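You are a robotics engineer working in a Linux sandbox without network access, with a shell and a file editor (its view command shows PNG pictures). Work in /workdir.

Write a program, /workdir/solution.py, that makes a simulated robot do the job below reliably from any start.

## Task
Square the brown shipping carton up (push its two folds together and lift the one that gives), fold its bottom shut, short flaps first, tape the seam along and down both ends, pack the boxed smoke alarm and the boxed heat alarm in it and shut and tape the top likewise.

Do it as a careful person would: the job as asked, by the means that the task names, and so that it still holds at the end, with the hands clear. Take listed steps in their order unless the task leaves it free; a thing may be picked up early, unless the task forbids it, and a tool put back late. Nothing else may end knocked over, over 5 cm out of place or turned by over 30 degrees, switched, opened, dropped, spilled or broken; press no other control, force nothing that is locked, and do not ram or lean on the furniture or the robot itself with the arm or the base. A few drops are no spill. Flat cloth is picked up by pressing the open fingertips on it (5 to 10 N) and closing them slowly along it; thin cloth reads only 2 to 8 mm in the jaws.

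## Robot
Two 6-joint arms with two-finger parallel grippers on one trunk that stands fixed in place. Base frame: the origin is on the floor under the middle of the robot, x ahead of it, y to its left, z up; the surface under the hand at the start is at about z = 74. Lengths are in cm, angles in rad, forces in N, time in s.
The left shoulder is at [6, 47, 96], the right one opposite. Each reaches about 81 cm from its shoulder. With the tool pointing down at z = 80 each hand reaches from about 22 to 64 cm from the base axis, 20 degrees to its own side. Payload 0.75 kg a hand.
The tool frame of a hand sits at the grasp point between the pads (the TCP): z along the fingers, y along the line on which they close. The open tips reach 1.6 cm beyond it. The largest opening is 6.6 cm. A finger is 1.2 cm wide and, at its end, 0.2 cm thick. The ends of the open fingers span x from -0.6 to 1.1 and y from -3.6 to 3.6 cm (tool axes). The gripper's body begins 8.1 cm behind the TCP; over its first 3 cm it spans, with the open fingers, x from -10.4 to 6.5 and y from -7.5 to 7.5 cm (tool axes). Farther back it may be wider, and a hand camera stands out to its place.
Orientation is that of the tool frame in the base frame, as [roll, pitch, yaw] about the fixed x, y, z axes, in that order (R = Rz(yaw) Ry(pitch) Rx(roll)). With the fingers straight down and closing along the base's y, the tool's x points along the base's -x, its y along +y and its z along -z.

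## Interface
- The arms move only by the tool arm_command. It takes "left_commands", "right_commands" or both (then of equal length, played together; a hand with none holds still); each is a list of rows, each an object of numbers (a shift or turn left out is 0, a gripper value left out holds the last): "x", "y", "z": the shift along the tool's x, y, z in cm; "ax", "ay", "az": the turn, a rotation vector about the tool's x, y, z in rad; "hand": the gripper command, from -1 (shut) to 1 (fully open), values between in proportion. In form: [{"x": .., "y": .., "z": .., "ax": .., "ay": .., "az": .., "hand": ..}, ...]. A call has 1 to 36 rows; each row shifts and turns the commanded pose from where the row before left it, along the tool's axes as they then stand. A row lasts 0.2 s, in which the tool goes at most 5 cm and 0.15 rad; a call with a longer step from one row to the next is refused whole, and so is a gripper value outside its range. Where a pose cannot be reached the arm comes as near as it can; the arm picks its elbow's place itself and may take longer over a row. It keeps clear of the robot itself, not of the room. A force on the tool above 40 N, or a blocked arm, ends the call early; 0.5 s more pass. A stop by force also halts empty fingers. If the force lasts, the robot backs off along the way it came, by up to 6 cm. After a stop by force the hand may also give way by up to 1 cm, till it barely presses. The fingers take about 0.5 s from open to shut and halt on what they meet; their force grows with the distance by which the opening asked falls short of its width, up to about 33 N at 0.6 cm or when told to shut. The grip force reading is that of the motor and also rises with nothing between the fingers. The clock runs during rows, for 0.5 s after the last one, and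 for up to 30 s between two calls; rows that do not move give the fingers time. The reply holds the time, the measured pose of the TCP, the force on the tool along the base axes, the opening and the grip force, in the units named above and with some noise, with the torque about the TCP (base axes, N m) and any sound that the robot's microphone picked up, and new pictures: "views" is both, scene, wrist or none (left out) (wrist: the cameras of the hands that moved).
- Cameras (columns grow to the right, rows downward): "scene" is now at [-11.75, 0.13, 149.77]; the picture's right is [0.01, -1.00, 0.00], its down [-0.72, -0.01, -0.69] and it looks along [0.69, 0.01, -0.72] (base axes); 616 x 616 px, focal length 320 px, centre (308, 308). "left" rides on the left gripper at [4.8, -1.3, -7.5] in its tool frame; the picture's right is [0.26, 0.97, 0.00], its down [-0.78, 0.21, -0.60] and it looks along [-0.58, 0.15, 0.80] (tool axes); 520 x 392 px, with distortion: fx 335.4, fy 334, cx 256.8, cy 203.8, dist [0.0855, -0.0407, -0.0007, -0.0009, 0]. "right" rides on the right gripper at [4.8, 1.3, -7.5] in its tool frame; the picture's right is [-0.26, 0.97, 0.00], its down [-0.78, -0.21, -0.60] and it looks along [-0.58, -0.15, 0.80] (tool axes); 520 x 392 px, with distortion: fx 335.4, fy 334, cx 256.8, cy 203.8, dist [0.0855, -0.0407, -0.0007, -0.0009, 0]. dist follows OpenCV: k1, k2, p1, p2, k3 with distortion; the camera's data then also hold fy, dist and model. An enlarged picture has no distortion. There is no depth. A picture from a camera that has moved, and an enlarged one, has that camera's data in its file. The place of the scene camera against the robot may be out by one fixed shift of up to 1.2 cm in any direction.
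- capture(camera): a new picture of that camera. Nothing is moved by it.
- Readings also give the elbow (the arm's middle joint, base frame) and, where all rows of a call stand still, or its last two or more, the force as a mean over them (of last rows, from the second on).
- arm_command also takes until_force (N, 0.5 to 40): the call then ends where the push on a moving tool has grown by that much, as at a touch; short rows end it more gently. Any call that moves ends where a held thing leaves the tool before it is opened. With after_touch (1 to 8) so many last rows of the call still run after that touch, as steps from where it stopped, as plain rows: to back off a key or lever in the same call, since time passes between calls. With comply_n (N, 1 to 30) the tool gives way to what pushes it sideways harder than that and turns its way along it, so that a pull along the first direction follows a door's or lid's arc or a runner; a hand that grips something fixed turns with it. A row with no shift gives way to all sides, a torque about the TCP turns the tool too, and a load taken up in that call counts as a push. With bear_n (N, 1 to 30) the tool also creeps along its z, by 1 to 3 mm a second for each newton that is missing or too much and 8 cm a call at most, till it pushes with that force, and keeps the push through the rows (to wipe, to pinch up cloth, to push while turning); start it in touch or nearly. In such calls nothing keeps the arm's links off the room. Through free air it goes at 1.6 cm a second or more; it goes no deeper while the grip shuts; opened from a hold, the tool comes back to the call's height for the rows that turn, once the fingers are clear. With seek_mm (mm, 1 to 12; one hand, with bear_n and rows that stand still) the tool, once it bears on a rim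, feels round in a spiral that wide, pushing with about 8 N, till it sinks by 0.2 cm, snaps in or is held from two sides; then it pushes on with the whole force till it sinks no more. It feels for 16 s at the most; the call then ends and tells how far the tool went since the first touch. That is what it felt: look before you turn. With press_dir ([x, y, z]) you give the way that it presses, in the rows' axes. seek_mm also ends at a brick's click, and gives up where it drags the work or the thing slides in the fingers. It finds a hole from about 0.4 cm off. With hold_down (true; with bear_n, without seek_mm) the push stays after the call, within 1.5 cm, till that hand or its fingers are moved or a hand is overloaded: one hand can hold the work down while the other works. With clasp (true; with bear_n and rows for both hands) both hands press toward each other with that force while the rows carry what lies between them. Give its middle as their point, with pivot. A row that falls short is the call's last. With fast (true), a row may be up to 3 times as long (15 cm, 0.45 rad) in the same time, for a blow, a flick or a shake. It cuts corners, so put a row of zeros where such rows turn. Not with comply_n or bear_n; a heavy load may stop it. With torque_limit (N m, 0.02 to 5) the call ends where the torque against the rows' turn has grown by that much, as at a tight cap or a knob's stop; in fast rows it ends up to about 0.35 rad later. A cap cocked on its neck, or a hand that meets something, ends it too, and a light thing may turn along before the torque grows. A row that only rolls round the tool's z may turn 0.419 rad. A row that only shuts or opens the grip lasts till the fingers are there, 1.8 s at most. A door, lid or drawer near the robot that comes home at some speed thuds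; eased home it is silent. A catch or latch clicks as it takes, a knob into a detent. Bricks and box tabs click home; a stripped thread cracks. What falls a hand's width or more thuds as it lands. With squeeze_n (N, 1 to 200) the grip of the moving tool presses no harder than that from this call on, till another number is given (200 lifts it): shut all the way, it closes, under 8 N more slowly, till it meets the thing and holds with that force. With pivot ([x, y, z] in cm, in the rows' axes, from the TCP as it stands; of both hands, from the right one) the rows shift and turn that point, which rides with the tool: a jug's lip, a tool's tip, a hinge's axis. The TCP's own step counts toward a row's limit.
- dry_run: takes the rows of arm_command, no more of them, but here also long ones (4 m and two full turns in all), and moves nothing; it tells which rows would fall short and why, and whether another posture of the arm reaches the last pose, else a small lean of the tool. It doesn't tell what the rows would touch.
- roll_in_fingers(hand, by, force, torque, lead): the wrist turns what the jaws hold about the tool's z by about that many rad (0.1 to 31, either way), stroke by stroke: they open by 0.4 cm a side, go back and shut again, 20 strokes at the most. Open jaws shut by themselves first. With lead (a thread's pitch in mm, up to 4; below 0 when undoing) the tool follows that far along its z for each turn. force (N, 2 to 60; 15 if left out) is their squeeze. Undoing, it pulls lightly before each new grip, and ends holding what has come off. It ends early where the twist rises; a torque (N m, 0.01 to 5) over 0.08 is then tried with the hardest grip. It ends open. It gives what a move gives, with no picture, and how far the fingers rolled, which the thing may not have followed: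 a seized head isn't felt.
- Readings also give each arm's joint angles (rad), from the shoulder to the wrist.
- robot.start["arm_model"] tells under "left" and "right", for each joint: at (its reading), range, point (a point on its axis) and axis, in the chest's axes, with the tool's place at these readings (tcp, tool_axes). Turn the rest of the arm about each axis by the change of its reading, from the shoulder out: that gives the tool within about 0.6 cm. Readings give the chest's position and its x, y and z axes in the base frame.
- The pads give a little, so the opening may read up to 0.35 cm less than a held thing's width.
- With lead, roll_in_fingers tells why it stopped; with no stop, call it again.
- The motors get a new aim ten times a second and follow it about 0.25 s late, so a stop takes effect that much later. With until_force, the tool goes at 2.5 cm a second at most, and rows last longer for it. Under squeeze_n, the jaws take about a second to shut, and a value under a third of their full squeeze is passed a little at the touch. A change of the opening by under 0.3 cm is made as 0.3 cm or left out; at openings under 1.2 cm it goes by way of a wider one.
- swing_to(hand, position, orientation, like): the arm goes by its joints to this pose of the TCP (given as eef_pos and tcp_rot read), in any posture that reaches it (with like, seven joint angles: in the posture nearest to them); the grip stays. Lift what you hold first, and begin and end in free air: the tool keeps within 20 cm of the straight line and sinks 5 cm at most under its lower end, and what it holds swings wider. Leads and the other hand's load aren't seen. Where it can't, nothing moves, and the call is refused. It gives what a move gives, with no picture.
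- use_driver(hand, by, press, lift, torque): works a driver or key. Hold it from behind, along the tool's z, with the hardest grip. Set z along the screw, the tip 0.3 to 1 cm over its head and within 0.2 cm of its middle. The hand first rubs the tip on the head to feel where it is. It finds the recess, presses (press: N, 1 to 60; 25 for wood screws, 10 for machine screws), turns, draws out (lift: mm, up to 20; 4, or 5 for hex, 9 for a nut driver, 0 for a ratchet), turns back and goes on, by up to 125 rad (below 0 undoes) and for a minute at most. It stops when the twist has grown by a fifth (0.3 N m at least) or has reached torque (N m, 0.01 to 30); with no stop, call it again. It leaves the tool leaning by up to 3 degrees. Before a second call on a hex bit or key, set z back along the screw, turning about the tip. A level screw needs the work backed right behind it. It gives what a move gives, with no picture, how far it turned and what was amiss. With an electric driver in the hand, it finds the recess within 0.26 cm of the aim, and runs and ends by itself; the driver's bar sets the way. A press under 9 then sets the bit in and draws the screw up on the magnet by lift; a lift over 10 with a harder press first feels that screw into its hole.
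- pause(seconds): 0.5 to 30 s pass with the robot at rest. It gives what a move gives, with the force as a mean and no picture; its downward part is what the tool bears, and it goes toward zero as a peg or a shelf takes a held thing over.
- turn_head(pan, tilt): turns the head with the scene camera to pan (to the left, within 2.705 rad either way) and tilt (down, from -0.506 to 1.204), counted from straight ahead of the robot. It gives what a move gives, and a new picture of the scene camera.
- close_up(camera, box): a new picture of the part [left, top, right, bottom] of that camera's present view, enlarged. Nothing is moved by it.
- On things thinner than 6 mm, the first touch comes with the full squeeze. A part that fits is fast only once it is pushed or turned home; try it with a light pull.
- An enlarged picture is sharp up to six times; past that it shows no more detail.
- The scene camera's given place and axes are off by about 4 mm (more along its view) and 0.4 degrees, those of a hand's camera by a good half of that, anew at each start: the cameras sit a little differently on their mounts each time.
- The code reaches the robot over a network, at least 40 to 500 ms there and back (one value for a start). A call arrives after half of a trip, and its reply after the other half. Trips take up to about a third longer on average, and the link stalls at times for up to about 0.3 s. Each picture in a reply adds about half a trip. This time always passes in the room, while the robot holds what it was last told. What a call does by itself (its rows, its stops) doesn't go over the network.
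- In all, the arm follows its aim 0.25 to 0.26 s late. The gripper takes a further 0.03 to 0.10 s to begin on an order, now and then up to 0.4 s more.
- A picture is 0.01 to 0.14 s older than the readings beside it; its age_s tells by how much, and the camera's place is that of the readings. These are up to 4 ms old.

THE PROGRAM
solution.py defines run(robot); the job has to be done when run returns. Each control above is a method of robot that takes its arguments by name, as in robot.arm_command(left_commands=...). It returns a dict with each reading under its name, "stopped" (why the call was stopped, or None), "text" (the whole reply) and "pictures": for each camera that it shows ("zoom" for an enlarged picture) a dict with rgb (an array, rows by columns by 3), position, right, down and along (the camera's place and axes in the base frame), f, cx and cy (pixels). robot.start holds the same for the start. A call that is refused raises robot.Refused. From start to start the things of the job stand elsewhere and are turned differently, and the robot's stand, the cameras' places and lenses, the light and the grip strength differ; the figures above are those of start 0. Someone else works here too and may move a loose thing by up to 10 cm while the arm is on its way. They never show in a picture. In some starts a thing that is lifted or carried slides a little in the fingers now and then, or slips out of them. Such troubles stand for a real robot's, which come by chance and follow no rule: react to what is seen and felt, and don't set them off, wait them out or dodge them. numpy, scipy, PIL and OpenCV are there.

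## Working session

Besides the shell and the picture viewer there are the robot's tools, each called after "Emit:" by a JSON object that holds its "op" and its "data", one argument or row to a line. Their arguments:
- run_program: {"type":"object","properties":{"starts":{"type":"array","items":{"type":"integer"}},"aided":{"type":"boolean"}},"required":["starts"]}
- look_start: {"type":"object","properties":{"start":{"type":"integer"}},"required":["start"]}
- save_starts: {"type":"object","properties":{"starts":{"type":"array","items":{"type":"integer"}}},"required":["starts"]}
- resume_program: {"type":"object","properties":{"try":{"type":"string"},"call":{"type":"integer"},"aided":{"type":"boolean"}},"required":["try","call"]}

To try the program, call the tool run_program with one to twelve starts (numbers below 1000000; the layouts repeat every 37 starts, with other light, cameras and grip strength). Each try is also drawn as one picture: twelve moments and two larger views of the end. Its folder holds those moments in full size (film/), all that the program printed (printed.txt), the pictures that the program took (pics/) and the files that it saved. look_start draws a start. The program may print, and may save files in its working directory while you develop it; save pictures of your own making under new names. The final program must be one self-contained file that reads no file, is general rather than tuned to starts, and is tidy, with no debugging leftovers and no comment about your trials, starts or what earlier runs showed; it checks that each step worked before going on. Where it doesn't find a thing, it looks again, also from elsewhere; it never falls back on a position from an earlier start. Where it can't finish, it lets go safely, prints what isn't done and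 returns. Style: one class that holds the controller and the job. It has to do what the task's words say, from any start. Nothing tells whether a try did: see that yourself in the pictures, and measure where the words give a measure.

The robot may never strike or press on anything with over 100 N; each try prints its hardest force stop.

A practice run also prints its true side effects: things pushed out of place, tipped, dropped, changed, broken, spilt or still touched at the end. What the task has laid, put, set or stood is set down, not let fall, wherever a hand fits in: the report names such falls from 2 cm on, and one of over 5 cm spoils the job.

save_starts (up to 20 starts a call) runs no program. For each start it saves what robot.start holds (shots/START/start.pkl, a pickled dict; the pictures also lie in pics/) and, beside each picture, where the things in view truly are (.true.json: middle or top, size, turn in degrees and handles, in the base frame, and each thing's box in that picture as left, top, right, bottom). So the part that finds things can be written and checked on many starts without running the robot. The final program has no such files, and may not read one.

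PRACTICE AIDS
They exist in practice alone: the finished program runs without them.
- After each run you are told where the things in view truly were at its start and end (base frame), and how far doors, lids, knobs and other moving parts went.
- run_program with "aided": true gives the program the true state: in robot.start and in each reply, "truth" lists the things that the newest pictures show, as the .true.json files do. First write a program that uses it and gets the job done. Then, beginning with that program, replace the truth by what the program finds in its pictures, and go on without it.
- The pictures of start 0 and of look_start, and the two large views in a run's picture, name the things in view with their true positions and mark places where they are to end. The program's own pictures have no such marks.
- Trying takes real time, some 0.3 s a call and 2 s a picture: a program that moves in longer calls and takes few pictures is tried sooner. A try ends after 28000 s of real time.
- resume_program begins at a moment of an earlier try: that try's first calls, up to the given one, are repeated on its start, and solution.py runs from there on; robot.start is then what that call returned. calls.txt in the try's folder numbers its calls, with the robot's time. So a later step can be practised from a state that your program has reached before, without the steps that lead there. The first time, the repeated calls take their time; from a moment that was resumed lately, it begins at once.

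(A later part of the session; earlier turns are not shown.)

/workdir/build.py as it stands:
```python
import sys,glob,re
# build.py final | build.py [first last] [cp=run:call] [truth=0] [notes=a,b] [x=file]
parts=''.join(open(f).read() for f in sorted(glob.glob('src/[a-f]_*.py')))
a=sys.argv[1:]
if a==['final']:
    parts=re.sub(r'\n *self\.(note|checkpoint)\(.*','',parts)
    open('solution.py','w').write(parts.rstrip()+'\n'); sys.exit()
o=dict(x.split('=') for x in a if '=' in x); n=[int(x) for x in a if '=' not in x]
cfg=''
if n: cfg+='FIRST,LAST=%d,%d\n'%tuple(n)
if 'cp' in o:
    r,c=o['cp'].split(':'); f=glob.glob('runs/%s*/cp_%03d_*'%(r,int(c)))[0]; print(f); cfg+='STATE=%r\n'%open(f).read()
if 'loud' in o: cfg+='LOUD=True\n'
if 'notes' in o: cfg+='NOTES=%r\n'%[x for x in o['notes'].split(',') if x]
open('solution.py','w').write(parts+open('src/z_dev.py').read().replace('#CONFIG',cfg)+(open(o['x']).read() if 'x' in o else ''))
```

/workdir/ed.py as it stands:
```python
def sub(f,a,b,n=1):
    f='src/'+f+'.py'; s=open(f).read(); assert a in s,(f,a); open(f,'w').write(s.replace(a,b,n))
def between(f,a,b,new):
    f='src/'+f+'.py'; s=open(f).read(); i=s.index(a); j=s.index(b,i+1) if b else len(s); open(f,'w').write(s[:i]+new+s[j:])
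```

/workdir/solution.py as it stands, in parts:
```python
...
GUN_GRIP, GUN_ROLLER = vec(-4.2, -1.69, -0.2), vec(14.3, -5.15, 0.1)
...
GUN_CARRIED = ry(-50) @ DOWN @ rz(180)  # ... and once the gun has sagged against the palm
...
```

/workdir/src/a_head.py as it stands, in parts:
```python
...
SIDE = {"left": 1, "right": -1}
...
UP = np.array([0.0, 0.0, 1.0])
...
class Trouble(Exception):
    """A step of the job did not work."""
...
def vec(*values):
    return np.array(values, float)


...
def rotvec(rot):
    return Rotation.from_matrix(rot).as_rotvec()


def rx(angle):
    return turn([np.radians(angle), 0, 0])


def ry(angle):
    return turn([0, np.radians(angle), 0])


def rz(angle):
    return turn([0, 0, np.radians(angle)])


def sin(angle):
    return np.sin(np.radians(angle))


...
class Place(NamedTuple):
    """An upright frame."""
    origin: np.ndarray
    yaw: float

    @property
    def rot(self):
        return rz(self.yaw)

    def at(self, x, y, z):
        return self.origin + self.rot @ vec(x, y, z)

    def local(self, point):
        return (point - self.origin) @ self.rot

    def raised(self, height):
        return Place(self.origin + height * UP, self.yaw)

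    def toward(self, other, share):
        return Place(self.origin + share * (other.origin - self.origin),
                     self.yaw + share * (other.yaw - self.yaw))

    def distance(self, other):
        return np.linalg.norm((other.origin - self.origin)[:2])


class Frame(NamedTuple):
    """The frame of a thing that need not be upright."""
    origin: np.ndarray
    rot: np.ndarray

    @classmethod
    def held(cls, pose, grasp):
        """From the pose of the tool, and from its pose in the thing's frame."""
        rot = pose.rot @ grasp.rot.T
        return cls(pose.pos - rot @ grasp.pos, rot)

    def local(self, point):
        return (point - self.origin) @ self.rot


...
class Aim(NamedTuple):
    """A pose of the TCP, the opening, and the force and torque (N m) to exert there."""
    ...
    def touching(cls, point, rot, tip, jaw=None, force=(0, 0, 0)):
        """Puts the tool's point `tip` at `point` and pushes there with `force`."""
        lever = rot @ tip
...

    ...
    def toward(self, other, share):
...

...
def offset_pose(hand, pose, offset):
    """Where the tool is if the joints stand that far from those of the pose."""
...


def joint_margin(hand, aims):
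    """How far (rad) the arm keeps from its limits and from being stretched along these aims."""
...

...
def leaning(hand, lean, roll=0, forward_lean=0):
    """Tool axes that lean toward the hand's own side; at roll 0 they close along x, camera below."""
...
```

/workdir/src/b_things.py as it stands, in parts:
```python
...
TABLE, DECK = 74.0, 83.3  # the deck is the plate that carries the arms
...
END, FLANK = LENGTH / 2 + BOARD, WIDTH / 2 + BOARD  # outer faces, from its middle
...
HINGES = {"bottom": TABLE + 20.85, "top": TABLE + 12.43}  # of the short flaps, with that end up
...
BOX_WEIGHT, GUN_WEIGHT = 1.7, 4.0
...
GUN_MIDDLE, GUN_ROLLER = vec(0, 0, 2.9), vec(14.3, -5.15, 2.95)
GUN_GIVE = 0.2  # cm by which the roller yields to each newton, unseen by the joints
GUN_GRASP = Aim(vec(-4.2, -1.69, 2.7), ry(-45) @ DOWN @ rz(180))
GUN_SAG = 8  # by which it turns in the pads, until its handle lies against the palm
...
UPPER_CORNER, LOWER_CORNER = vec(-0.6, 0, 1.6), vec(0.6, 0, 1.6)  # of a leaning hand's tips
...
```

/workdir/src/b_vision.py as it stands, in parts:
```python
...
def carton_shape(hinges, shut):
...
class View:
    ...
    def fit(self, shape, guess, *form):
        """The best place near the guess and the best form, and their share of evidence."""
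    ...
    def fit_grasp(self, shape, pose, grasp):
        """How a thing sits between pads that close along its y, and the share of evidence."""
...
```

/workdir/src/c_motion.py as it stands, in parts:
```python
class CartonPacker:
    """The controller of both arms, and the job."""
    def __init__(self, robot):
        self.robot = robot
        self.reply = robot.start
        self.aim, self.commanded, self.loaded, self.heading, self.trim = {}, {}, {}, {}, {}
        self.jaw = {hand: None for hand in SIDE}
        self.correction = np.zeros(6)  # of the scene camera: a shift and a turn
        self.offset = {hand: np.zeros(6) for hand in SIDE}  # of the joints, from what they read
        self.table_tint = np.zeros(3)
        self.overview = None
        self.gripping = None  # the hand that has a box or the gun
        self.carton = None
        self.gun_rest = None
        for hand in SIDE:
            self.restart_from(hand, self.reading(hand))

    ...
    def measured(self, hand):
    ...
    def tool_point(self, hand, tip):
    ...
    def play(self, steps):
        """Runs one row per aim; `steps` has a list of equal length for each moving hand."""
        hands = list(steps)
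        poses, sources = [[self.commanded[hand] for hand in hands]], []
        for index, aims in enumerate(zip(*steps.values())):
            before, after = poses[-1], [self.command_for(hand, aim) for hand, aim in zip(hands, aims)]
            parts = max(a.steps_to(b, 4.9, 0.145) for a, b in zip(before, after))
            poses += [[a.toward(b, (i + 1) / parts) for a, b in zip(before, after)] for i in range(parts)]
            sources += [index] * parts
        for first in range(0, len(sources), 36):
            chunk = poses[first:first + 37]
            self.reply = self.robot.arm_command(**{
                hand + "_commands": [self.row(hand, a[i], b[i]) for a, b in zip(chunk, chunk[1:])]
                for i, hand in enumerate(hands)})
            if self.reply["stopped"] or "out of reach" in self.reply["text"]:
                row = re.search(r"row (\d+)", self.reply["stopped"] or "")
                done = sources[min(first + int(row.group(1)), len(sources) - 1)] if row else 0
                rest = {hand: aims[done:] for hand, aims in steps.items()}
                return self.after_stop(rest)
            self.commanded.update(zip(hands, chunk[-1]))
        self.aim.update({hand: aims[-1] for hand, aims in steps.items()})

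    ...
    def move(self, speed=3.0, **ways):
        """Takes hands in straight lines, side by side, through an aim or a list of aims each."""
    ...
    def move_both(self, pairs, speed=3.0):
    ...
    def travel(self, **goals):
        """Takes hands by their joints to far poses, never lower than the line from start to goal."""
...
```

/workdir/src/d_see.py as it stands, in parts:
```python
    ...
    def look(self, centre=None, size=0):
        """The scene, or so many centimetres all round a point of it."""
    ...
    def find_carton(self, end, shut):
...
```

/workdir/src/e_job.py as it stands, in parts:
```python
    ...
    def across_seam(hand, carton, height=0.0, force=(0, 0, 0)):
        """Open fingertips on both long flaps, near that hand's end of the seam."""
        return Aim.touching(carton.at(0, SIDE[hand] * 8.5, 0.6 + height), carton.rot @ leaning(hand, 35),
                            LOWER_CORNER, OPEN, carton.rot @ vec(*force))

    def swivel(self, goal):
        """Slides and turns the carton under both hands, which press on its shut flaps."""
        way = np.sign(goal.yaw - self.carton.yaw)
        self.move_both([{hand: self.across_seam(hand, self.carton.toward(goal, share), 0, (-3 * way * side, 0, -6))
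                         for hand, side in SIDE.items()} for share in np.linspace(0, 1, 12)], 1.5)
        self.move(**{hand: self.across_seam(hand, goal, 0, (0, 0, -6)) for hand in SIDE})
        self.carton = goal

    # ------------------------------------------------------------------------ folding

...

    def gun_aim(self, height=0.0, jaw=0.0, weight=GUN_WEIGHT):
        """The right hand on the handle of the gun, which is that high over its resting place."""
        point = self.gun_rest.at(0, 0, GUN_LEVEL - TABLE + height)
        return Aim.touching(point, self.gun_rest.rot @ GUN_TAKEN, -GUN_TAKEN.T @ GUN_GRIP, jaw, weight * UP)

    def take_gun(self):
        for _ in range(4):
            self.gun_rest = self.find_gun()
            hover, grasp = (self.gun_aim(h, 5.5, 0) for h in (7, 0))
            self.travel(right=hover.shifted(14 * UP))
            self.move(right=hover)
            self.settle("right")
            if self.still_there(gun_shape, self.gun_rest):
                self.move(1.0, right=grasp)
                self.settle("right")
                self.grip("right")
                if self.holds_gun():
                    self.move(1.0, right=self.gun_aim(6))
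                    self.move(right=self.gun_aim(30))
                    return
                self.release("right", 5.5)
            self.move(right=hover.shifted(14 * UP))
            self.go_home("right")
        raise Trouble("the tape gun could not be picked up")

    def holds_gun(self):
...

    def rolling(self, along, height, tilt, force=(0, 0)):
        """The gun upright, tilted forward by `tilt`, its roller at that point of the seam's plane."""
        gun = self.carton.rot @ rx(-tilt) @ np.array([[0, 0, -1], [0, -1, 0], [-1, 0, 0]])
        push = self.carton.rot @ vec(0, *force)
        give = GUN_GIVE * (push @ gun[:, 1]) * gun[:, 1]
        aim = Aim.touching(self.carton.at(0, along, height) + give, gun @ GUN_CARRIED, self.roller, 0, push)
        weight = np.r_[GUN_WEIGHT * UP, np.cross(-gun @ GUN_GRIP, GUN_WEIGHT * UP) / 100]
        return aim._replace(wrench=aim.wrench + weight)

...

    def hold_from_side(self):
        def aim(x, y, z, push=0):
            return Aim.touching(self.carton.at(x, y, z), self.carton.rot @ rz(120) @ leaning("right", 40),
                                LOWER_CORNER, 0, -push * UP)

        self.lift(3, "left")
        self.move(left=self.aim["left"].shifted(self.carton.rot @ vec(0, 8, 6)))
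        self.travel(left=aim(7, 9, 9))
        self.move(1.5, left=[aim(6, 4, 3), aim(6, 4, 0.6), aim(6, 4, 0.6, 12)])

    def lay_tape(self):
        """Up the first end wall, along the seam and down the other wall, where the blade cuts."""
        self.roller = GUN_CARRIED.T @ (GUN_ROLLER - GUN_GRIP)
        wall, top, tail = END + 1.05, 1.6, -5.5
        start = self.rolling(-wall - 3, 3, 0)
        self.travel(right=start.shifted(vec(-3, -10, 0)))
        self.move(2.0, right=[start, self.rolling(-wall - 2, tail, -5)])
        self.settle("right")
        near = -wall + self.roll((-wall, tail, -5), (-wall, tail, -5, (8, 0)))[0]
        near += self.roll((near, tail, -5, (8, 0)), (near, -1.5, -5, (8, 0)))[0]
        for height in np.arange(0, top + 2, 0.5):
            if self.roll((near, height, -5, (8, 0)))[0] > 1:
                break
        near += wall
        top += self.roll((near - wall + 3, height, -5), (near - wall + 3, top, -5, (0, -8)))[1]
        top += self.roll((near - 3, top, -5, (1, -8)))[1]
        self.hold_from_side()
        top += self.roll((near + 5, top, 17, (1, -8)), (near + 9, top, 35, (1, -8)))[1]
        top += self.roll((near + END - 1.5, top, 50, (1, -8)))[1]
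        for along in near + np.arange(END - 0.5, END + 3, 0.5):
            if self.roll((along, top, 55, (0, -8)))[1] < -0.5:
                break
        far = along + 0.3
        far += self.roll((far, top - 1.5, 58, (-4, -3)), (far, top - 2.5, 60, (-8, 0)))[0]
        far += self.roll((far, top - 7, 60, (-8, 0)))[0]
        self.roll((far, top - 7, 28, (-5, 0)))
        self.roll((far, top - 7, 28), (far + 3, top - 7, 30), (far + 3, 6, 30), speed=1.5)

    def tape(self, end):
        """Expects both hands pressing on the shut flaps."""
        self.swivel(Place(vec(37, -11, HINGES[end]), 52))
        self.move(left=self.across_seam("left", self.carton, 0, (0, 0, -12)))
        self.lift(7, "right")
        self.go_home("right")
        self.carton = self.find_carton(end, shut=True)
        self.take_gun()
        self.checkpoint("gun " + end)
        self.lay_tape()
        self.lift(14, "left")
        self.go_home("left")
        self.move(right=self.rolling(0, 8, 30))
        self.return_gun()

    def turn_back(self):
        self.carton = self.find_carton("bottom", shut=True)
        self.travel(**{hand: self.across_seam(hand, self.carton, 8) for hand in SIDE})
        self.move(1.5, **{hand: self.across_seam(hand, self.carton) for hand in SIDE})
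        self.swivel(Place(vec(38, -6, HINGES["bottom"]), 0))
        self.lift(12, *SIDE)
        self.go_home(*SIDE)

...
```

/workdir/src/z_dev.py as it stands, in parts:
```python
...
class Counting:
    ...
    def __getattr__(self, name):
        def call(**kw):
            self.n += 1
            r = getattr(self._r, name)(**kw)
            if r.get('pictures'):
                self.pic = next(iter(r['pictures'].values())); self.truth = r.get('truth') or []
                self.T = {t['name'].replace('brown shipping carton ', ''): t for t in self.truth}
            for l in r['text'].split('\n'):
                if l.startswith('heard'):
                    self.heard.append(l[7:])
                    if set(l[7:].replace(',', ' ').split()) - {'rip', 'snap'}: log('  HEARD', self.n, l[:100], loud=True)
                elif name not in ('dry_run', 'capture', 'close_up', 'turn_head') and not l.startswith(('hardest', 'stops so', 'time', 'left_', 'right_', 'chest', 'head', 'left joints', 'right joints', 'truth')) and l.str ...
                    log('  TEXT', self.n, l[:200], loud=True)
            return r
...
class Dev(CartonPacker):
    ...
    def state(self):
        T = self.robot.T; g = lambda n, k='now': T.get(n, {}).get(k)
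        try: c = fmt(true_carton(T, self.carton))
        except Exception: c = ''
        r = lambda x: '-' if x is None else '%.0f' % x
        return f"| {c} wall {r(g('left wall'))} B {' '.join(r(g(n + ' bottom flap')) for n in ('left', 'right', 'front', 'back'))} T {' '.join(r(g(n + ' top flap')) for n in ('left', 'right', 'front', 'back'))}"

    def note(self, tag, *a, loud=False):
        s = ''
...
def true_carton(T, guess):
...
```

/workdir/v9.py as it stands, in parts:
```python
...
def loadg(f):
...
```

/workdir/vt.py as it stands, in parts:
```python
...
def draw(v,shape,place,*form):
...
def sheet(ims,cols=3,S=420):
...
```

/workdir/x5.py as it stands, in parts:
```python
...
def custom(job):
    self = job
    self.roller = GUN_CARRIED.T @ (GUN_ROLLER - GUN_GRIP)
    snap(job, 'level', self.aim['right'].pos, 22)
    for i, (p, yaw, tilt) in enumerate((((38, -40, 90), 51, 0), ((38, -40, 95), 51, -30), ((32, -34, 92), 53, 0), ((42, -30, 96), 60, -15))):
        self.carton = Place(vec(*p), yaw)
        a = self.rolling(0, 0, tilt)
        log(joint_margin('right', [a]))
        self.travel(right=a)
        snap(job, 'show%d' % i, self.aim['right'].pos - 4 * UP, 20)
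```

View /workdir/m.png

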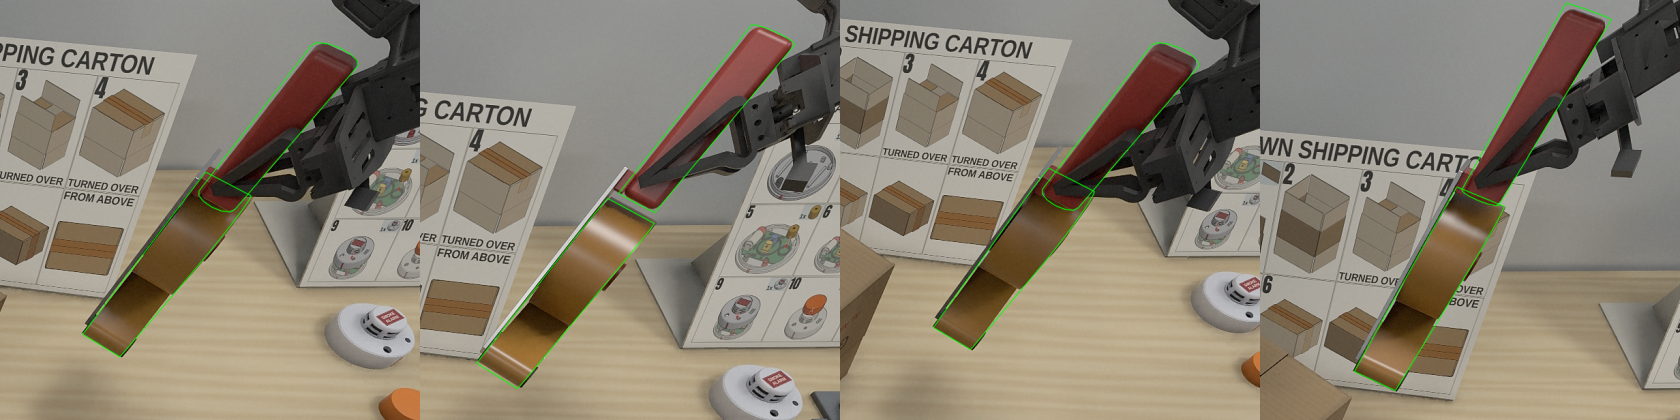

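```bash
cd /workdir; cat > /tmp/p.py <<'EOF'
from ed import *
sub('c_motion','''        self.gun_rest = None
''','''        self.gun_rest, self.gun_grasp = None, GUN_GRASP
        self.heard = []
''')
sub('c_motion','''            if self.reply["stopped"] or "out''','''            self.heard += re.findall("rip|snap", "".join(re.findall("heard:.*", self.reply["text"])))
            if self.reply["stopped"] or "out''')
between('e_job','    def gun_aim','    def take_gun','''    def gun_aim(self, height=0.0, jaw=0.0, weight=GUN_WEIGHT):
        """The right hand on the handle of the gun, which is that high over its resting place."""
        return Aim.touching(self.gun_rest.at(*GUN_MIDDLE) + height * UP, self.gun_rest.rot @ GUN_GRASP.rot,
                            (GUN_MIDDLE - GUN_GRASP.pos) @ GUN_GRASP.rot, jaw, weight * UP)

''')
between('e_job','    def rolling','    def hold_from_side','''    @property
    def roller(self):
        return (GUN_ROLLER - self.gun_grasp.pos) @ self.gun_grasp.rot

    def rolling(self, along, height, tilt, force=(0, 0), frame=None):
        """The gun upright, tilted forward by `tilt`, its roller at that point of the seam's plane."""
        frame = frame or self.carton
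        gun = frame.rot @ rx(-tilt) @ -np.eye(3)[::-1]
        push = frame.rot @ vec(0, *force)
        give = GUN_GIVE * (push @ gun[:, 1]) * gun[:, 1]
        aim = Aim.touching(frame.at(0, along, height) + give, gun @ self.gun_grasp.rot, self.roller, 0, push)
        weight = np.r_[GUN_WEIGHT * UP, np.cross(gun @ (GUN_MIDDLE - self.gun_grasp.pos), GUN_WEIGHT * UP) / 100]
        return aim._replace(wrench=aim.wrench + weight)

    def measure_gun(self):
        """Holds the gun upright and edge on to the camera, and sees how it sits in the fingers."""
        self.gun_grasp = GUN_GRASP._replace(rot=ry(-GUN_SAG) @ GUN_GRASP.rot)
        self.travel(right=self.rolling(0, 0, 0, frame=Place(vec(38, -40, TABLE + 14), 51)))
        view = self.look(self.aim["right"].pos - 4 * UP, 21)
        self.gun_grasp, share = view.fit_grasp(gun_shape, self.measured("right"), self.gun_grasp)
        self.note("gun held", self.gun_grasp.pos, np.degrees(rotvec(self.gun_grasp.rot @ GUN_GRASP.rot.T)), share)
        if share < 0.25 or not self.holds_gun():
            raise Trouble("the tape gun is not in the hand")

    def roll(self, *legs, speed=0.8):
        """Rolls through the legs; returns how far the roller ends from the last one (along, height)."""
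        self.move(speed, right=[self.rolling(*leg) for leg in legs])
        if not self.holds_gun():
            raise Trouble("the tape gun slipped out of the hand")
        aim = self.aim["right"]
        miss = (self.tool_point("right", self.roller) - aim.pos - aim.rot @ self.roller) @ self.carton.rot
        self.note("roll", np.round(legs[-1][:3], 1), miss)
        return miss[1:]

''')
sub('e_job','''        self.roller = GUN_CARRIED.T @ (GUN_ROLLER - GUN_GRIP)
''','''        self.measure_gun()
''')
sub('e_job','''        self.roll((far, top - 7, 28, (-5, 0)))
        self.roll((far, top - 7, 28), (far + 3, top - 7, 30), (far + 3, 6, 30), speed=1.5)
''','''        for tilt in range(48, 20, -4):
            self.roll((far, top - 7, tilt, (-5, 0)))
            if self.heard[-1:] == ["snap"]:
                break
        self.roll((far + 1, top - 7, tilt), (far + 3, top - 7, tilt), (far + 3, 6, 30), speed=1.5)
''')
sub('z_dev','''                self.T = {t['name']''','''                self.T = {t['name']''')
sub('z_dev',"""for n in ('left', 'right', 'front', 'back'))}"

""","""for n in ('left', 'right', 'front', 'back'))}" + self.gun_state()

    def gun_state(self):
        t = self.robot.T.get('red tape gun')
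        if not t or t['centre'][2] < 82 or 'handles' not in t: return ''
        try: K = true_carton(self.robot.T, self.carton)
        except Exception: return ''
        c, h = K.local(np.array(t['centre']))[0], K.local(np.array(t['handles'][0]))[0]
        return ' gun x %.1f tilt %s' % (c + (c - h) * 1.5, t.get('tilt'))

""")
sub('e_job','''        self.hold_from_side()
''','''        self.note("on top")
        self.hold_from_side()
''')
sub('e_job','''        far = along + 0.3
''','''        self.note("far edge")
        far = along + 0.3
''')
EOF
python3 /tmp/p.py; python3 build.py 5 10 cp=076_start5:200 notes=aloft,over,gun,on,far
```

```text
runs/076_start5/cp_200_5_taping_the_bottom.b64
```

Emit:
{"op": "resume_program", "data": {
  "try": "076_start5",
  "call": 200,
  "aided": true
}}

```text
start 5: the program ran to its end; ended at 499 s after 47 calls; force stops 0; side effects: shipper back bottom is still touched; sh gun is still touched; sh smoke is still touched; sh heat is still touched; picture: runs/079_start5/film.png
truly, at the start (base frame, cm): brown shipping carton middle [34.3, -24.0, 74.2], turned -62.0 degrees; boxed smoke alarm middle [30.8, 4.6, 79.2], turned 70.0 degrees; brown shipping carton inside top [29.3, -26.7, 82.8], turned -62.0 degrees; boxed heat alarm middle [48.6, 4.4, 79.2], turned 162.0 degrees; brown shipping carton back wall middle [42.3, -39.0, 75.2], turned to 178.0 degrees (shut 90.0, open 0.0); brown shipping carton back bottom flap middle [32.9, -44.0, 75.2], turned to 0.0 degrees (shut 90.0, open 0.0); brown shipping carton back top flap middle [51.7, -34.1, 75.2], turned to -0.0 degrees (shut 90.0, open 0.0); brown shipping carton left top flap middle [41.7, -16.1, 74.9], turned to 0.0 degrees (shut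 90.0, open 0.0); red tape gun middle [42.4, -63.8, 76.9], turned 5.0 degrees; brown shipping carton left wall middle [32.7, -20.9, 74.9], turned to 2.0 degrees (shut 90.0, open 0.0); brown shipping carton front bottom flap middle [24.9, -29.0, 74.2], turned to 0.0 degrees (shut 90.0, open 0.0); brown shipping carton front top flap middle [43.7, -19.0, 74.2], turned to 0.0 degrees (shut 90.0, open 0.0); brown shipping carton left bottom flap middle [23.6, -25.7, 74.9], turned to 0.0 degrees (shut 90.0, open 0.0); carton leaflet middle [72.3, -32.0, 87.3], turned -100.0 degrees
truly, at the end (base frame, cm): brown shipping carton middle [30.7, -17.3, 88.9], turned -46.0 degrees; boxed smoke alarm middle [-2.1, 0.2, 88.5], turned -91.0 degrees; brown shipping carton inside top [36.9, -11.2, 94.6], turned -46.0 degrees; boxed heat alarm middle [9.0, -0.1, 88.5], turned -90.0 degrees; brown shipping carton back bottom flap middle [40.4, -8.6, 95.2], turned to 90.3 degrees (shut 90.0, open 0.0); red tape gun middle [21.0, 3.6, 106.8], turned -47.0 degrees; brown shipping carton left bottom flap middle [31.5, -5.9, 94.8], turned to 90.0 degrees (shut 90.0, open 0.0); brown shipping carton back wall middle [43.5, -5.6, 88.9], turned to 91.9 degrees (shut 90.0, open 0.0); brown shipping carton front bottom flap middle [33.8, -14.3, 95.2], turned to 90.3 degrees (shut 90.0, open 0.0); brown shipping carton left wall middle [28.6, -2.7, 88.9], turned to 88.1 degrees (shut 90.0, open 0.0); brown shipping carton right bottom flap middle [42.6, -17.0, 94.8], turned to 90.0 degrees (shut 90.0, open 0.0); brown shipping carton right wall middle [45.6, -20.1, 88.9], turned to 88.1 degrees (shut 90.0, open 0.0); brown shipping carton back top flap middle [43.6, -5.5, 78.3], turned to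 -1.8 degrees (shut 90.0, open 0.0); brown shipping carton left top flap middle [28.6, -2.7, 78.6], turned to 0.0 degrees (shut 90.0, open 0.0); brown shipping carton front top flap middle [30.8, -17.1, 78.3], turned to 2.6 degrees (shut 90.0, open 0.0)
truly, parts that move: brown shipping carton back wall turns from 90 (shut) to 0 (open) degrees: 178 at the start, 90.8 to 178 on the way, 91.9 at the end; brown shipping carton back bottom flap turns from 90 (shut) to 0 (open) degrees: 0 at the start, -3.6 to 90.3 on the way, 90.3 at the end; brown shipping carton back top flap turns from 90 (shut) to 0 (open) degrees: -0 at the start, -3 to 3 on the way, -1.8 at the end; brown shipping carton left top flap turns from 90 (shut) to 0 (open) degrees: 0 at the start, 0 to 0 on the way, 0 at the end; brown shipping carton left wall turns from 90 (shut) to 0 (open) degrees: 2 at the start, 2 to 89.2 on the way, 88.1 at the end; brown shipping carton front bottom flap turns from 90 (shut) to 0 (open) degrees: 0 at the start, 0 to 90.3 on the way, 90.3 at the end; brown shipping carton front top flap turns from 90 (shut) to 0 (open) degrees: 0 at the start, -0.8 to 3.5 on the way, 2.6 at the end; brown shipping carton left bottom flap turns from 90 (shut) to 0 (open) degrees: 0 at the start, 0 to 99.8 on the way, 90 at the end
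FAILED Trouble('the right hand cannot reach [ 17.  10. 109.]') ['<lambda>:1283', 'tape:1255', 'lay_tape:1234', 'roll:1195', 'move:524', 'play:479', 'command_for:464']
247 failed  | (37.1 -11.4 88.9|44) wall 88 B 90 90 90 90 T 0 -0 3 -2 gun x -1.4 tilt 88
```

```bash
cd /workdir; cut -c1-170 runs/079_start5/log.txt
```

```text
== 200 t=401 5 taping the bottom
207 seen carton (37.5 -10.8 94.8|45) 0.67  ERR 0.14 0.46 0.6 | (37.4 -11.2 88.9|44) wall 88 B 90 90 90 90 T 0 -0 0 0
209 seen tape gun (42.7 -63.1 74.0|6) 0.93  ERR 0.27 0.65 1.3
214 still (42.7 -63.1 74.0|6) (42.7 -63.2 74.0|6) 169.81 169.95 0.93  
== 218 t=438 gun bottom
222 gun held [-4.71 -1.69  2.73] [ 0.   -8.35  0.  ] 0.52  | (37.3 -11.2 88.9|44) wall 88 B 90 90 90 90 T 0 -0 0 0 gun x -19.3 tilt 91
227 roll [-13.4  -5.5  -5. ] [0.29 0.26 0.08] rip 
228 roll [-13.1  -1.5  -5. ] [0.02 0.11 0.01] rip 
229 roll [-13.   0.  -5.] [-0.03  0.05 -0.06] rip 
230 roll [-13.    0.5  -5. ] [0.23 0.23 0.32] rip 
231 roll [-13.   1.  -5.] [0.29 0.7  0.43]  
232 roll [-13.    1.5  -5. ] [0.48 5.   0.56]  
233 roll [-10.    1.6  -5. ] [-0.09 -0.16 -0.15]  
234 roll [-2.6  1.5 -5. ] [-0.03  0.05 -0.02] rip, rip 
235 on top  | (37.2 -11.2 88.9|44) wall 88 B 90 90 90 90 T 0 -0 1 -0 gun x 0.1 tilt 90
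240 roll [ 9.4  1.4 35. ] [0.04 0.09 0.38] rip, rip, rip, rip, rip 
241 roll [11.2  1.8 50. ] [-0.39  0.47 -0.19] rip 
242 roll [12.2  1.6 55. ] [-1.2  -0.84 -0.37]  
243 roll [12.7  1.6 55. ] [-1.27 -1.37 -0.41]  
244 roll [13.2  1.6 55. ] [-1.31 -1.87 -0.42]  
245 roll [13.7  1.6 55. ] [-1.46 -2.39 -0.41]  
246 roll [14.2  1.6 55. ] [-1.74 -2.82 -0.44]  
FAILED Trouble('the right hand cannot reach [ 17.  10. 109.]') ['<lambda>:1283', 'tape:1255', 'lay_tape:1234', 'roll:1195', 'move:524', 'play:479', 'command_for:464']
247 failed  | (37.1 -11.4 88.9|44) wall 88 B 90 90 90 90 T 0 -0 3 -2 gun x -1.4 tilt 88
```

```bash
cd /workdir; cat > k3.py <<'EOF'
import glob
exec(''.join(open(f).read() for f in sorted(glob.glob('src/[a-e]_*.py'))))
np.set_printoptions(precision=2,suppress=True,linewidth=170)
J=CartonPacker.__new__(CartonPacker)
J.gun_grasp=Aim(vec(-4.8,-1.69,2.7),ry(-8.5)@GUN_GRASP.rot)
w=END+1.05
legs=[(-w-3,3,0),(-w-2,-5.5,-5),(-w,-5.5,-5,(8,0)),(-w,2,-5,(8,0)),(-3,1.6,-5),(5,1.6,17),(9,1.6,35),(11,1.6,50),(13.5,1.6,55),(13.3,-1,60,(-8,0)),(13,-5.5,60,(-8,0)),(13,-5.5,28),(16,-5.5,35),(16,6,30)]
for end in HINGES:
  print(end,'rows y; cols yaw 40..65; right margin | left margin')
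  for x in (34,37,40):
    for y in (-11,-14,-17,-20):
      R=[];L=[]
      for yaw in range(40,66,5):
        J.carton=c=Place(vec(x,y,HINGES[end]),yaw)
        aims=[J.rolling(*l) for l in legs]+[]
        R.append(min(joint_margin('right',aims),joint_margin('right',[J.across_seam('right',c,h) for h in (0,7)])))
        side=[Aim.touching(c.at(*p),c.rot@rz(120)@leaning('right',40),LOWER_CORNER) for p in ((7,9,9),(6,4,.6))]
        L.append(min(joint_margin('left',side),joint_margin('left',[J.across_seam('left',c,h) for h in (0,7)])))
      print(x,y,np.array(R),np.array(L))
EOF
python3 k3.py
```

```text
bottom rows y; cols yaw 40..65; right margin | left margin
34 -11 [-0.1  -0.1   0.24  0.31  0.22  0.12] [0.61 0.67 0.72 0.76 0.67 0.6 ]
34 -14 [-0.1   0.29  0.39  0.32  0.24  0.16] [0.51 0.58 0.63 0.66 0.55 0.41]
34 -17 [0.32 0.41 0.38 0.31 0.25 0.18] [ 0.38  0.46  0.5   0.38  0.17 -0.1 ]
34 -20 [0.37 0.42 0.37 0.31 0.25 0.18] [-0.1   0.25  0.02 -0.1  -0.1  -0.1 ]
37 -11 [-0.1  -0.1   0.25  0.2   0.05 -0.1 ] [0.52 0.59 0.65 0.7  0.7  0.63]
37 -14 [-0.1   0.3   0.31  0.22  0.12 -0.02] [0.4  0.49 0.55 0.6  0.49 0.33]
37 -17 [0.35 0.38 0.31 0.23 0.15 0.05] [ 0.    0.34  0.42  0.28 -0.1  -0.1 ]
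37 -20 [0.43 0.37 0.3  0.23 0.16 0.08] [-0.1 -0.1 -0.1 -0.1 -0.1 -0.1]
40 -11 [-0.1  -0.1   0.16 -0.1  -0.1  -0.1 ] [0.4  0.49 0.56 0.62 0.66 0.56]
40 -14 [-0.1   0.27  0.2   0.06 -0.1  -0.1 ] [0.09 0.37 0.46 0.52 0.39 0.2 ]
40 -17 [ 0.31  0.3   0.21  0.11 -0.05 -0.12] [-0.1  -0.1   0.26  0.1  -0.1  -0.1 ]
40 -20 [ 0.37  0.29  0.22  0.13  0.03 -0.16] [-0.1 -0.1 -0.1 -0.1 -0.1 -0.1]
top rows y; cols yaw 40..65; right margin | left margin
34 -11 [-0.1   0.24  0.38  0.5   0.46  0.38] [0.41 0.47 0.54 0.58 0.49 0.41]
34 -14 [0.24 0.38 0.49 0.54 0.47 0.4 ] [0.44 0.49 0.54 0.58 0.52 0.43]
34 -17 [0.39 0.49 0.59 0.54 0.48 0.41] [0.33 0.4  0.45 0.47 0.42 0.35]
34 -20 [0.48 0.55 0.59 0.53 0.48 0.42] [ 0.19  0.28  0.35  0.34  0.19 -0.1 ]
37 -11 [-0.1   0.26  0.4   0.45  0.36  0.26] [0.41 0.46 0.53 0.6  0.56 0.47]
37 -14 [0.26 0.4  0.51 0.46 0.38 0.3 ] [0.35 0.42 0.47 0.52 0.51 0.46]
37 -17 [0.4  0.51 0.53 0.46 0.39 0.32] [0.22 0.31 0.38 0.43 0.39 0.32]
37 -20 [0.51 0.59 0.53 0.46 0.4  0.34] [-0.1   0.15  0.25  0.3  -0.01 -0.1 ]
40 -11 [-0.1   0.28  0.42  0.33  0.19 -0.1 ] [0.35 0.42 0.48 0.53 0.57 0.53]
40 -14 [0.27 0.41 0.45 0.36 0.26 0.13] [0.24 0.33 0.39 0.45 0.48 0.42]
40 -17 [0.41 0.52 0.45 0.37 0.29 0.19] [-0.1   0.19  0.28  0.35  0.35  0.24]
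40 -20 [0.51 0.52 0.45 0.38 0.3  0.23] [-0.1  -0.1   0.1   0.14 -0.1  -0.1 ]
```

```bash
cd /workdir; cat > /tmp/p.py <<'EOF'
from ed import *
between('e_job','    def swivel','    # ------------------------------------------------------------------------ folding','''    def swivel(self, goal, end):
        """Slides and turns the carton under both hands, which press on its shut flaps."""
        start, target = self.carton, goal
        for _ in range(4):
            way = np.clip((target.yaw - start.yaw) / 6, -1, 1)
            self.move_both([{hand: self.across_seam(hand, start.toward(target, share), 0, (-3 * way * side, 0, -6))
                             for hand, side in SIDE.items()}
                            for share in np.linspace(0, 1, 2 + int(abs(target.yaw - start.yaw) / 5))], 1.5)
            self.move(**{hand: self.across_seam(hand, target, 0, (0, 0, -6)) for hand in SIDE})
            self.carton = goal
            self.carton = seen = self.find_carton(end, shut=True)
            if seen.distance(goal) < 1.5 and abs(seen.yaw - goal.yaw) < 3:
                self.move(1.0, **{hand: self.across_seam(hand, seen, 0, (0, 0, -6)) for hand in SIDE})
                return
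            start, target = target, Place(target.origin + goal.origin - seen.origin, target.yaw + goal.yaw - seen.yaw)
        raise Trouble("the carton could not be turned on the table")

''')
sub('e_job','self.swivel(Place(vec(37, -11, HINGES[end]), 52))','self.swivel(Place(vec(37.5, -14.5, HINGES[end]), 49), end)')
sub('e_job','self.swivel(Place(vec(38, -6, HINGES["bottom"]), 0))','self.swivel(Place(vec(38, -6, HINGES["bottom"]), 0), "bottom")')
sub('e_job','SIDE[hand] * 8.5, 0.6 + height','SIDE[hand] * 8, 0.6 + height')
EOF
python3 /tmp/p.py; python3 build.py 5 10 cp=076_start5:200 notes=aloft,over,gun,on,far
```

```text
runs/076_start5/cp_200_5_taping_the_bottom.b64
```

Emit:
{"op": "resume_program", "data": {
  "try": "076_start5",
  "call": 200,
  "aided": true
}}

```text
start 5: the program ran to its end; ended at 513 s after 57 calls; force stops 0; side effects: shipper back bottom is still touched; sh gun is still touched; sh smoke is still touched; sh heat is still touched; picture: runs/080_start5/film.png
truly, at the start (base frame, cm): brown shipping carton middle [34.3, -24.0, 74.2], turned -62.0 degrees; boxed smoke alarm middle [30.8, 4.6, 79.2], turned 70.0 degrees; brown shipping carton inside top [29.3, -26.7, 82.8], turned -62.0 degrees; boxed heat alarm middle [48.6, 4.4, 79.2], turned 162.0 degrees; brown shipping carton back wall middle [42.3, -39.0, 75.2], turned to 178.0 degrees (shut 90.0, open 0.0); brown shipping carton back bottom flap middle [32.9, -44.0, 75.2], turned to 0.0 degrees (shut 90.0, open 0.0); brown shipping carton back top flap middle [51.7, -34.1, 75.2], turned to -0.0 degrees (shut 90.0, open 0.0); brown shipping carton left top flap middle [41.7, -16.1, 74.9], turned to 0.0 degrees (shut 90.0, open 0.0); red tape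 gun middle [42.4, -63.8, 76.9], turned 5.0 degrees; brown shipping carton left wall middle [32.7, -20.9, 74.9], turned to 2.0 degrees (shut 90.0, open 0.0); brown shipping carton front bottom flap middle [24.9, -29.0, 74.2], turned to 0.0 degrees (shut 90.0, open 0.0); brown shipping carton front top flap middle [43.7, -19.0, 74.2], turned to 0.0 degrees (shut 90.0, open 0.0); brown shipping carton left bottom flap middle [23.6, -25.7, 74.9], turned to 0.0 degrees (shut 90.0, open 0.0); carton leaflet middle [72.3, -32.0, 87.3], turned -100.0 degrees
truly, at the end (base frame, cm): brown shipping carton middle [30.4, -20.6, 88.9], turned -47.0 degrees; boxed smoke alarm middle [-2.1, 0.2, 88.5], turned -91.0 degrees; brown shipping carton inside top [36.8, -14.7, 94.6], turned -47.0 degrees; boxed heat alarm middle [9.0, -0.1, 88.5], turned -90.0 degrees; brown shipping carton back bottom flap middle [40.4, -12.2, 95.2], turned to 90.3 degrees (shut 90.0, open 0.0); red tape gun middle [24.1, -2.0, 115.1], turned -45.0 degrees; brown shipping carton left bottom flap middle [31.6, -9.2, 94.8], turned to 90.0 degrees (shut 90.0, open 0.0); brown shipping carton front bottom flap middle [33.6, -17.6, 95.2], turned to 90.2 degrees (shut 90.0, open 0.0); brown shipping carton left wall middle [28.7, -6.0, 88.9], turned to 87.9 degrees (shut 90.0, open 0.0); brown shipping carton right bottom flap middle [42.5, -20.6, 94.8], turned to 90.0 degrees (shut 90.0, open 0.0); brown shipping carton right wall middle [45.3, -23.8, 88.9], turned to 87.9 degrees (shut 90.0, open 0.0); brown shipping carton left top flap middle [28.7, -6.0, 78.6], turned to 0.0 degrees (shut 90.0, open 0.0); brown shipping carton front top flap middle [30.4, -20.6, 78.3], turned to 0.2 degrees (shut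 90.0, open 0.0); carton leaflet middle [72.3, -32.0, 87.3], turned -100.0 degrees
truly, parts that move: brown shipping carton back wall turns from 90 (shut) to 0 (open) degrees: 178 at the start, 91.6 to 178 on the way, 92.1 at the end; brown shipping carton back bottom flap turns from 90 (shut) to 0 (open) degrees: 0 at the start, 0 to 90.3 on the way, 90.3 at the end; brown shipping carton back top flap turns from 90 (shut) to 0 (open) degrees: -0 at the start, -0 to -0 on the way, -0 at the end; brown shipping carton left top flap turns from 90 (shut) to 0 (open) degrees: 0 at the start, 0 to 0 on the way, 0 at the end; brown shipping carton left wall turns from 90 (shut) to 0 (open) degrees: 2 at the start, 2 to 88.4 on the way, 87.9 at the end; brown shipping carton front bottom flap turns from 90 (shut) to 0 (open) degrees: 0 at the start, 0 to 90.3 on the way, 90.2 at the end; brown shipping carton front top flap turns from 90 (shut) to 0 (open) degrees: 0 at the start, -1.2 to 0.5 on the way, 0.2 at the end; brown shipping carton left bottom flap turns from 90 (shut) to 0 (open) degrees: 0 at the start, 0 to 90 on the way, 90 at the end
FAILED Trouble('the left hand cannot reach [ 39.  -7. 111.]') ['<lambda>:1292', 'tape:1265', 'lift:584', 'move:524', 'play:479', 'command_for:464']
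257 failed  | (37.0 -14.9 88.9|43) wall 88 B 90 90 90 90 T 0 - 0 - gun x -0.4 tilt 90
```

```bash
cd /workdir; cut -c1-150 runs/080_start5/log.txt
```

```text
== 200 t=401 5 taping the bottom
204 seen carton (37.7 -14.0 94.8|40) 0.67  ERR 0.21 0.55 1.5 | (37.5 -14.6 88.9|38) wall 88 B 90 90 90 90 T 0 - 0 -
207 seen carton (37.5 -14.5 94.8|46) 0.59  ERR 0.20 0.51 1.1 | (37.3 -15.0 88.9|45) wall 88 B 90 90 90 90 T 0 - 0 -
210 seen carton (37.6 -14.5 94.8|46) 0.56  ERR 0.11 0.49 1.6 | (37.5 -15.0 88.9|45) wall 88 B 90 90 90 90 T 0 - -0 -
215 seen carton (37.3 -14.5 94.8|45) 0.67  ERR 0.25 0.32 2.1 | (37.0 -14.9 88.9|43) wall 88 B 90 90 90 90 T 0 - -0 -
217 seen tape gun (42.7 -63.2 74.0|6) 0.93  ERR 0.26 0.64 0.9
222 still (42.7 -63.2 74.0|6) (42.6 -63.1 74.0|6) 169.77 169.97 0.93  
== 226 t=445 gun bottom
230 gun held [-4.75 -1.69  2.72] [ 0.   -8.24  0.  ] 0.53  | (37.1 -14.9 88.9|43) wall 88 B 90 90 90 90 T 0 - -1 - gun x -15.8 tilt 91
236 roll [-13.4  -5.5  -5. ] [0.27 0.15 0.23] rip 
237 roll [-13.3  -1.5  -5. ] [-0.02  0.03  0.11] rip 
238 roll [-13.2   0.   -5. ] [0.01 0.05 0.09]  
239 roll [-13.2   0.5  -5. ] [0.38 0.52 0.5 ] rip 
240 roll [-13.2   1.   -5. ] [0.76 3.04 0.86]  
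241 roll [-10.2   1.6  -5. ] [-0.14 -0.02 -0.18]  
242 roll [-2.8  1.4 -5. ] [-0.03 -0.   -0.03] rip, rip 
243 on top  | (37.1 -14.8 88.9|43) wall 88 B 90 90 90 90 T 0 - -1 - gun x 0.0 tilt 90
248 roll [ 9.2  1.4 35. ] [-0.02 -0.    0.51] rip, rip, rip, rip 
249 roll [11.   1.9 50. ] [-0.13  0.48  0.07] rip 
250 roll [12.  2. 55.] [-0.08  0.26 -0.01]  
251 roll [12.5  2.  55. ] [-0.18  1.12 -1.39]  
252 far edge  | (37.0 -14.9 88.9|43) wall 88 B 90 90 90 90 T 0 - 0 - gun x -1.4 tilt 92
253 roll [12.8 -0.5 60. ] [ 0.16 -0.13  0.08] rip 
254 roll [12.7 -5.  60. ] [ 0.38 -0.05  0.43] rip 
255 roll [12.6 -5.  48. ] [ 0.37 -0.2   0.44] snap 
256 roll [15.6  6.  30. ] [-0.01  0.1  -0.3 ]  
FAILED Trouble('the left hand cannot reach [ 39.  -7. 111.]') ['<lambda>:1292', 'tape:1265', 'lift:584', 'move:524', 'play:479', 'command_for:464']
257 failed  | (37.0 -14.9 88.9|43) wall 88 B 90 90 90 90 T 0 - 0 - gun x -0.4 tilt 90
```

```bash
cd /workdir; cat > v10.py <<'EOF'
exec(open('v9.py').read().split("ims=[]")[0])
def sheared(hinges):
    def shape(eye,shear=0.):
        s=carton_shape(hinges,True)(eye)['card'][0].copy(); s[:,1]+=s[:,0]*sin(shear); return {'card':[s]}
    return shape
ims=[]
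for f in ['076*/g200_carton','076*/g206_carton','079*/g207_carton','080*/g204_carton','080*/g207_carton','080*/g210_carton','080*/g215_carton','080*/g257_failed']:
    v,T,j=loadg(f); p=Place(np.array(j['place'][:3]),j['place'][3]) if 'place' in j else p
    t=true_carton(T,p); S=sheared(HINGES['bottom'])
    a,sh,share=v.fit(S,p,0.)
    print(f,'plain',(p.origin-t.origin)[:2],round(p.yaw-t.yaw,1),'shear',(a.origin-t.origin)[:2],round(a.yaw-t.yaw,1),round(sh,1))
    ims.append(draw(v,S,a,sh))
sheet(ims[2:],3,560)
EOF
python3 v10.py
```

```text
076*/g200_carton plain [-0.17  0.75] 0.4 shear [-0.16  0.75] 0.4 -1.2
076*/g206_carton plain [0.19 0.53] 1.2 shear [0.06 0.56] 0.4 -4.6
079*/g207_carton plain [0.14 0.46] 0.6 shear [-0.03  0.55] 0.6 -4.6
080*/g204_carton plain [0.21 0.55] 1.5 shear [0.11 0.54] 0.5 -4.8
080*/g207_carton plain [0.2  0.51] 1.1 shear [0.06 0.58] 0.3 -5.6
080*/g210_carton plain [0.11 0.49] 1.6 shear [-0.11  0.56] 0.7 -6.0
080*/g215_carton plain [0.25 0.32] 2.1 shear [-0.08  0.56] 0.4 -5.0
080*/g257_failed plain [0.3  0.37] 2.1 shear [0.12 0.6 ] -0.1 -5.9
```

View /workdir/m.png

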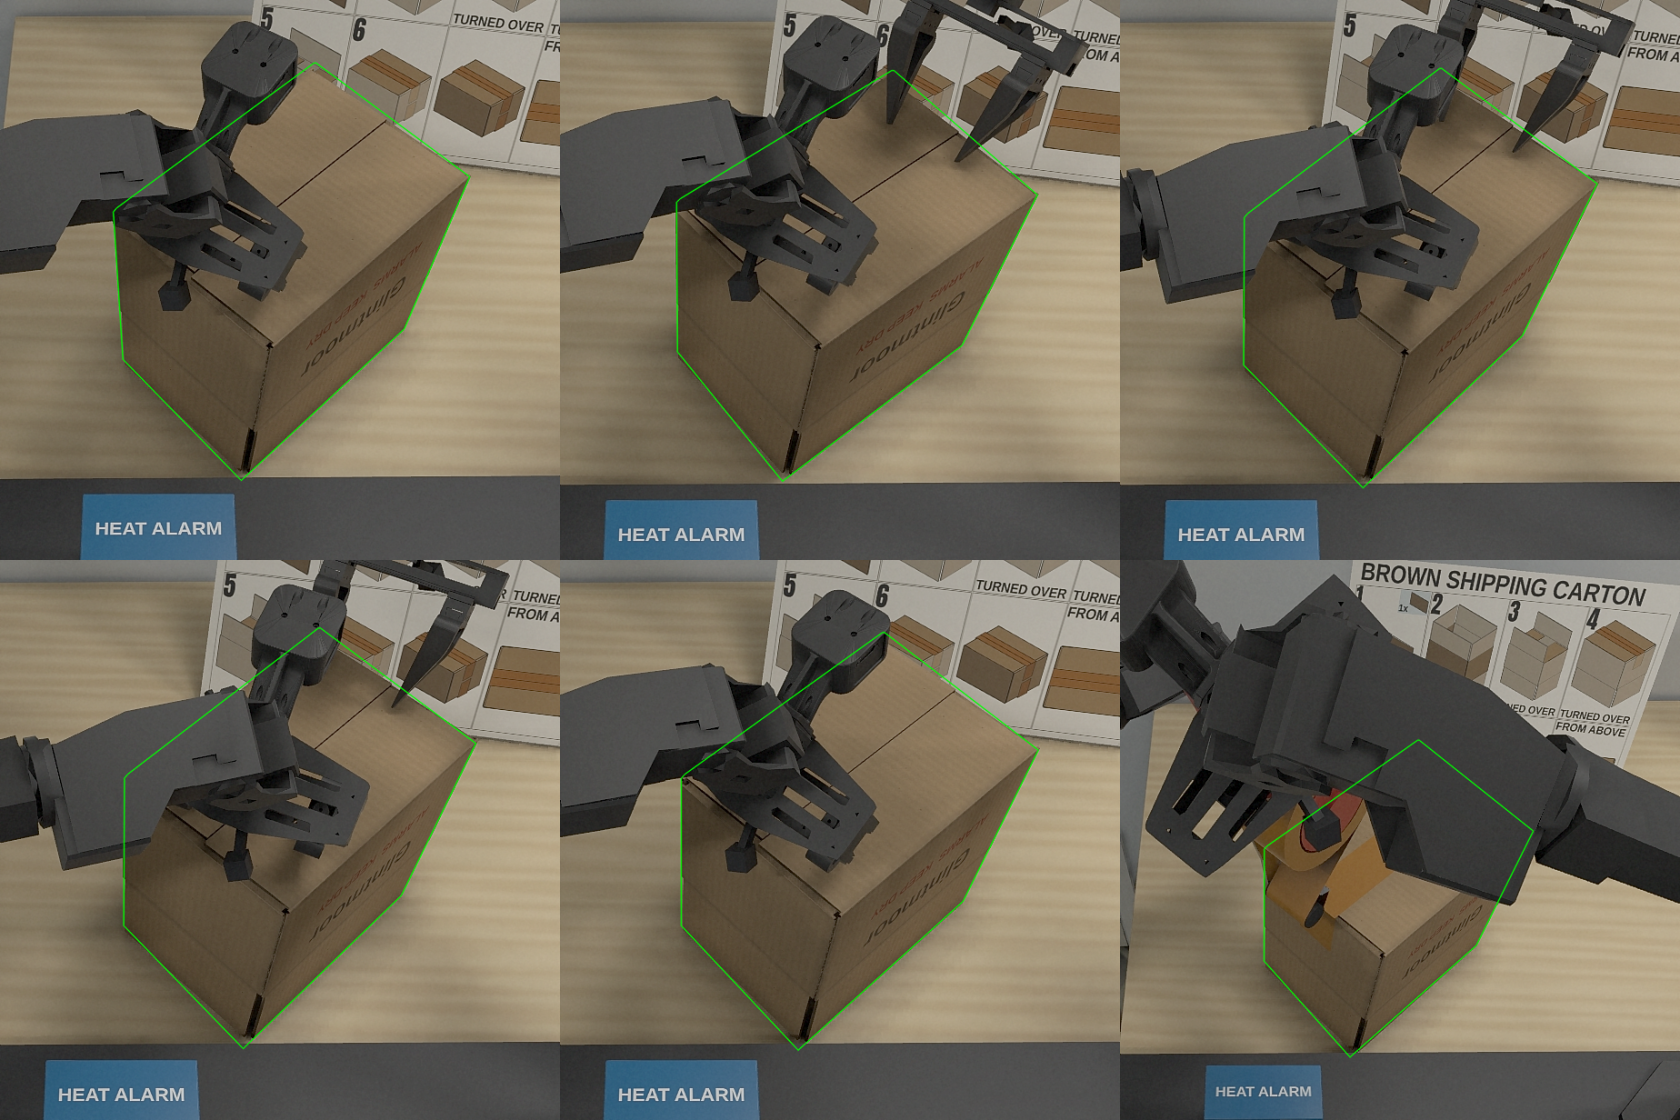

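```bash
cd /workdir; cat > v11.py <<'EOF'
exec(open('v9.py').read().split("ims=[]")[0])
import pickle,base64
n,st=pickle.loads(base64.b64decode(open(glob.glob('runs/076*/cp_200*')[0]).read()))
for f in ['076*/g200_carton','080*/g204_carton','080*/g207_carton','080*/g210_carton','080*/g215_carton']:
    v,T,j=loadg(f); p=Place(np.array(j['place'][:3]),j['place'][3]); t=true_carton(T,p); t=Place(np.r_[t.origin[:2]+[0,.6],p.origin[2]],t.yaw)
    out=[]
    for h in SIDE:
        r=Aim(np.array(j['read'][h+'_eef_pos']),Rotation.from_euler('xyz',j['read'][h+'_tcp_rot']).as_matrix()); m=offset_pose(h,r,st['offset'][h])
        out+=[t.local(m.pos+m.rot@vec(.6,s*3.3,1.6)) for s in (-1,1)]+[np.array(j['read'][h+'_force']).round()]
    print(round(t.yaw),*[o.round(1) for o in out])
EOF
python3 v11.py
```

```text
0 [-3.   8.4  0.6] [3.6 8.6 0.7] [ 2. -2. 13.] [ 3.1 -8.7  0.7] [-3.5 -8.8  0.7] [-0. -3. 13.]
38 [-4.2  6.4  0.7] [2.3 7.6 0.8] [-4. 11.  6.] [ 4.2 -7.9  0.7] [-2.3 -9.2  0.7] [ 1. -0.  9.]
45 [-4.6  6.   0.7] [1.8 7.6 0.8] [-3. 13.  6.] [ 4.5 -7.8  0.7] [-2.  -9.4  0.7] [-3. -2.  9.]
45 [-4.8  5.6  0.7] [1.5 7.6 0.8] [-2. 15.  6.] [ 4.6 -7.7  0.7] [-1.7 -9.7  0.7] [-14.  -8.   6.]
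43 [-4.7  7.6  0.7] [1.9 7.8 0.7] [-6.  6. 17.] [-23.6 -16.8  14.7] [-22.4 -10.6  16.6] [6. 1. 5.]
```

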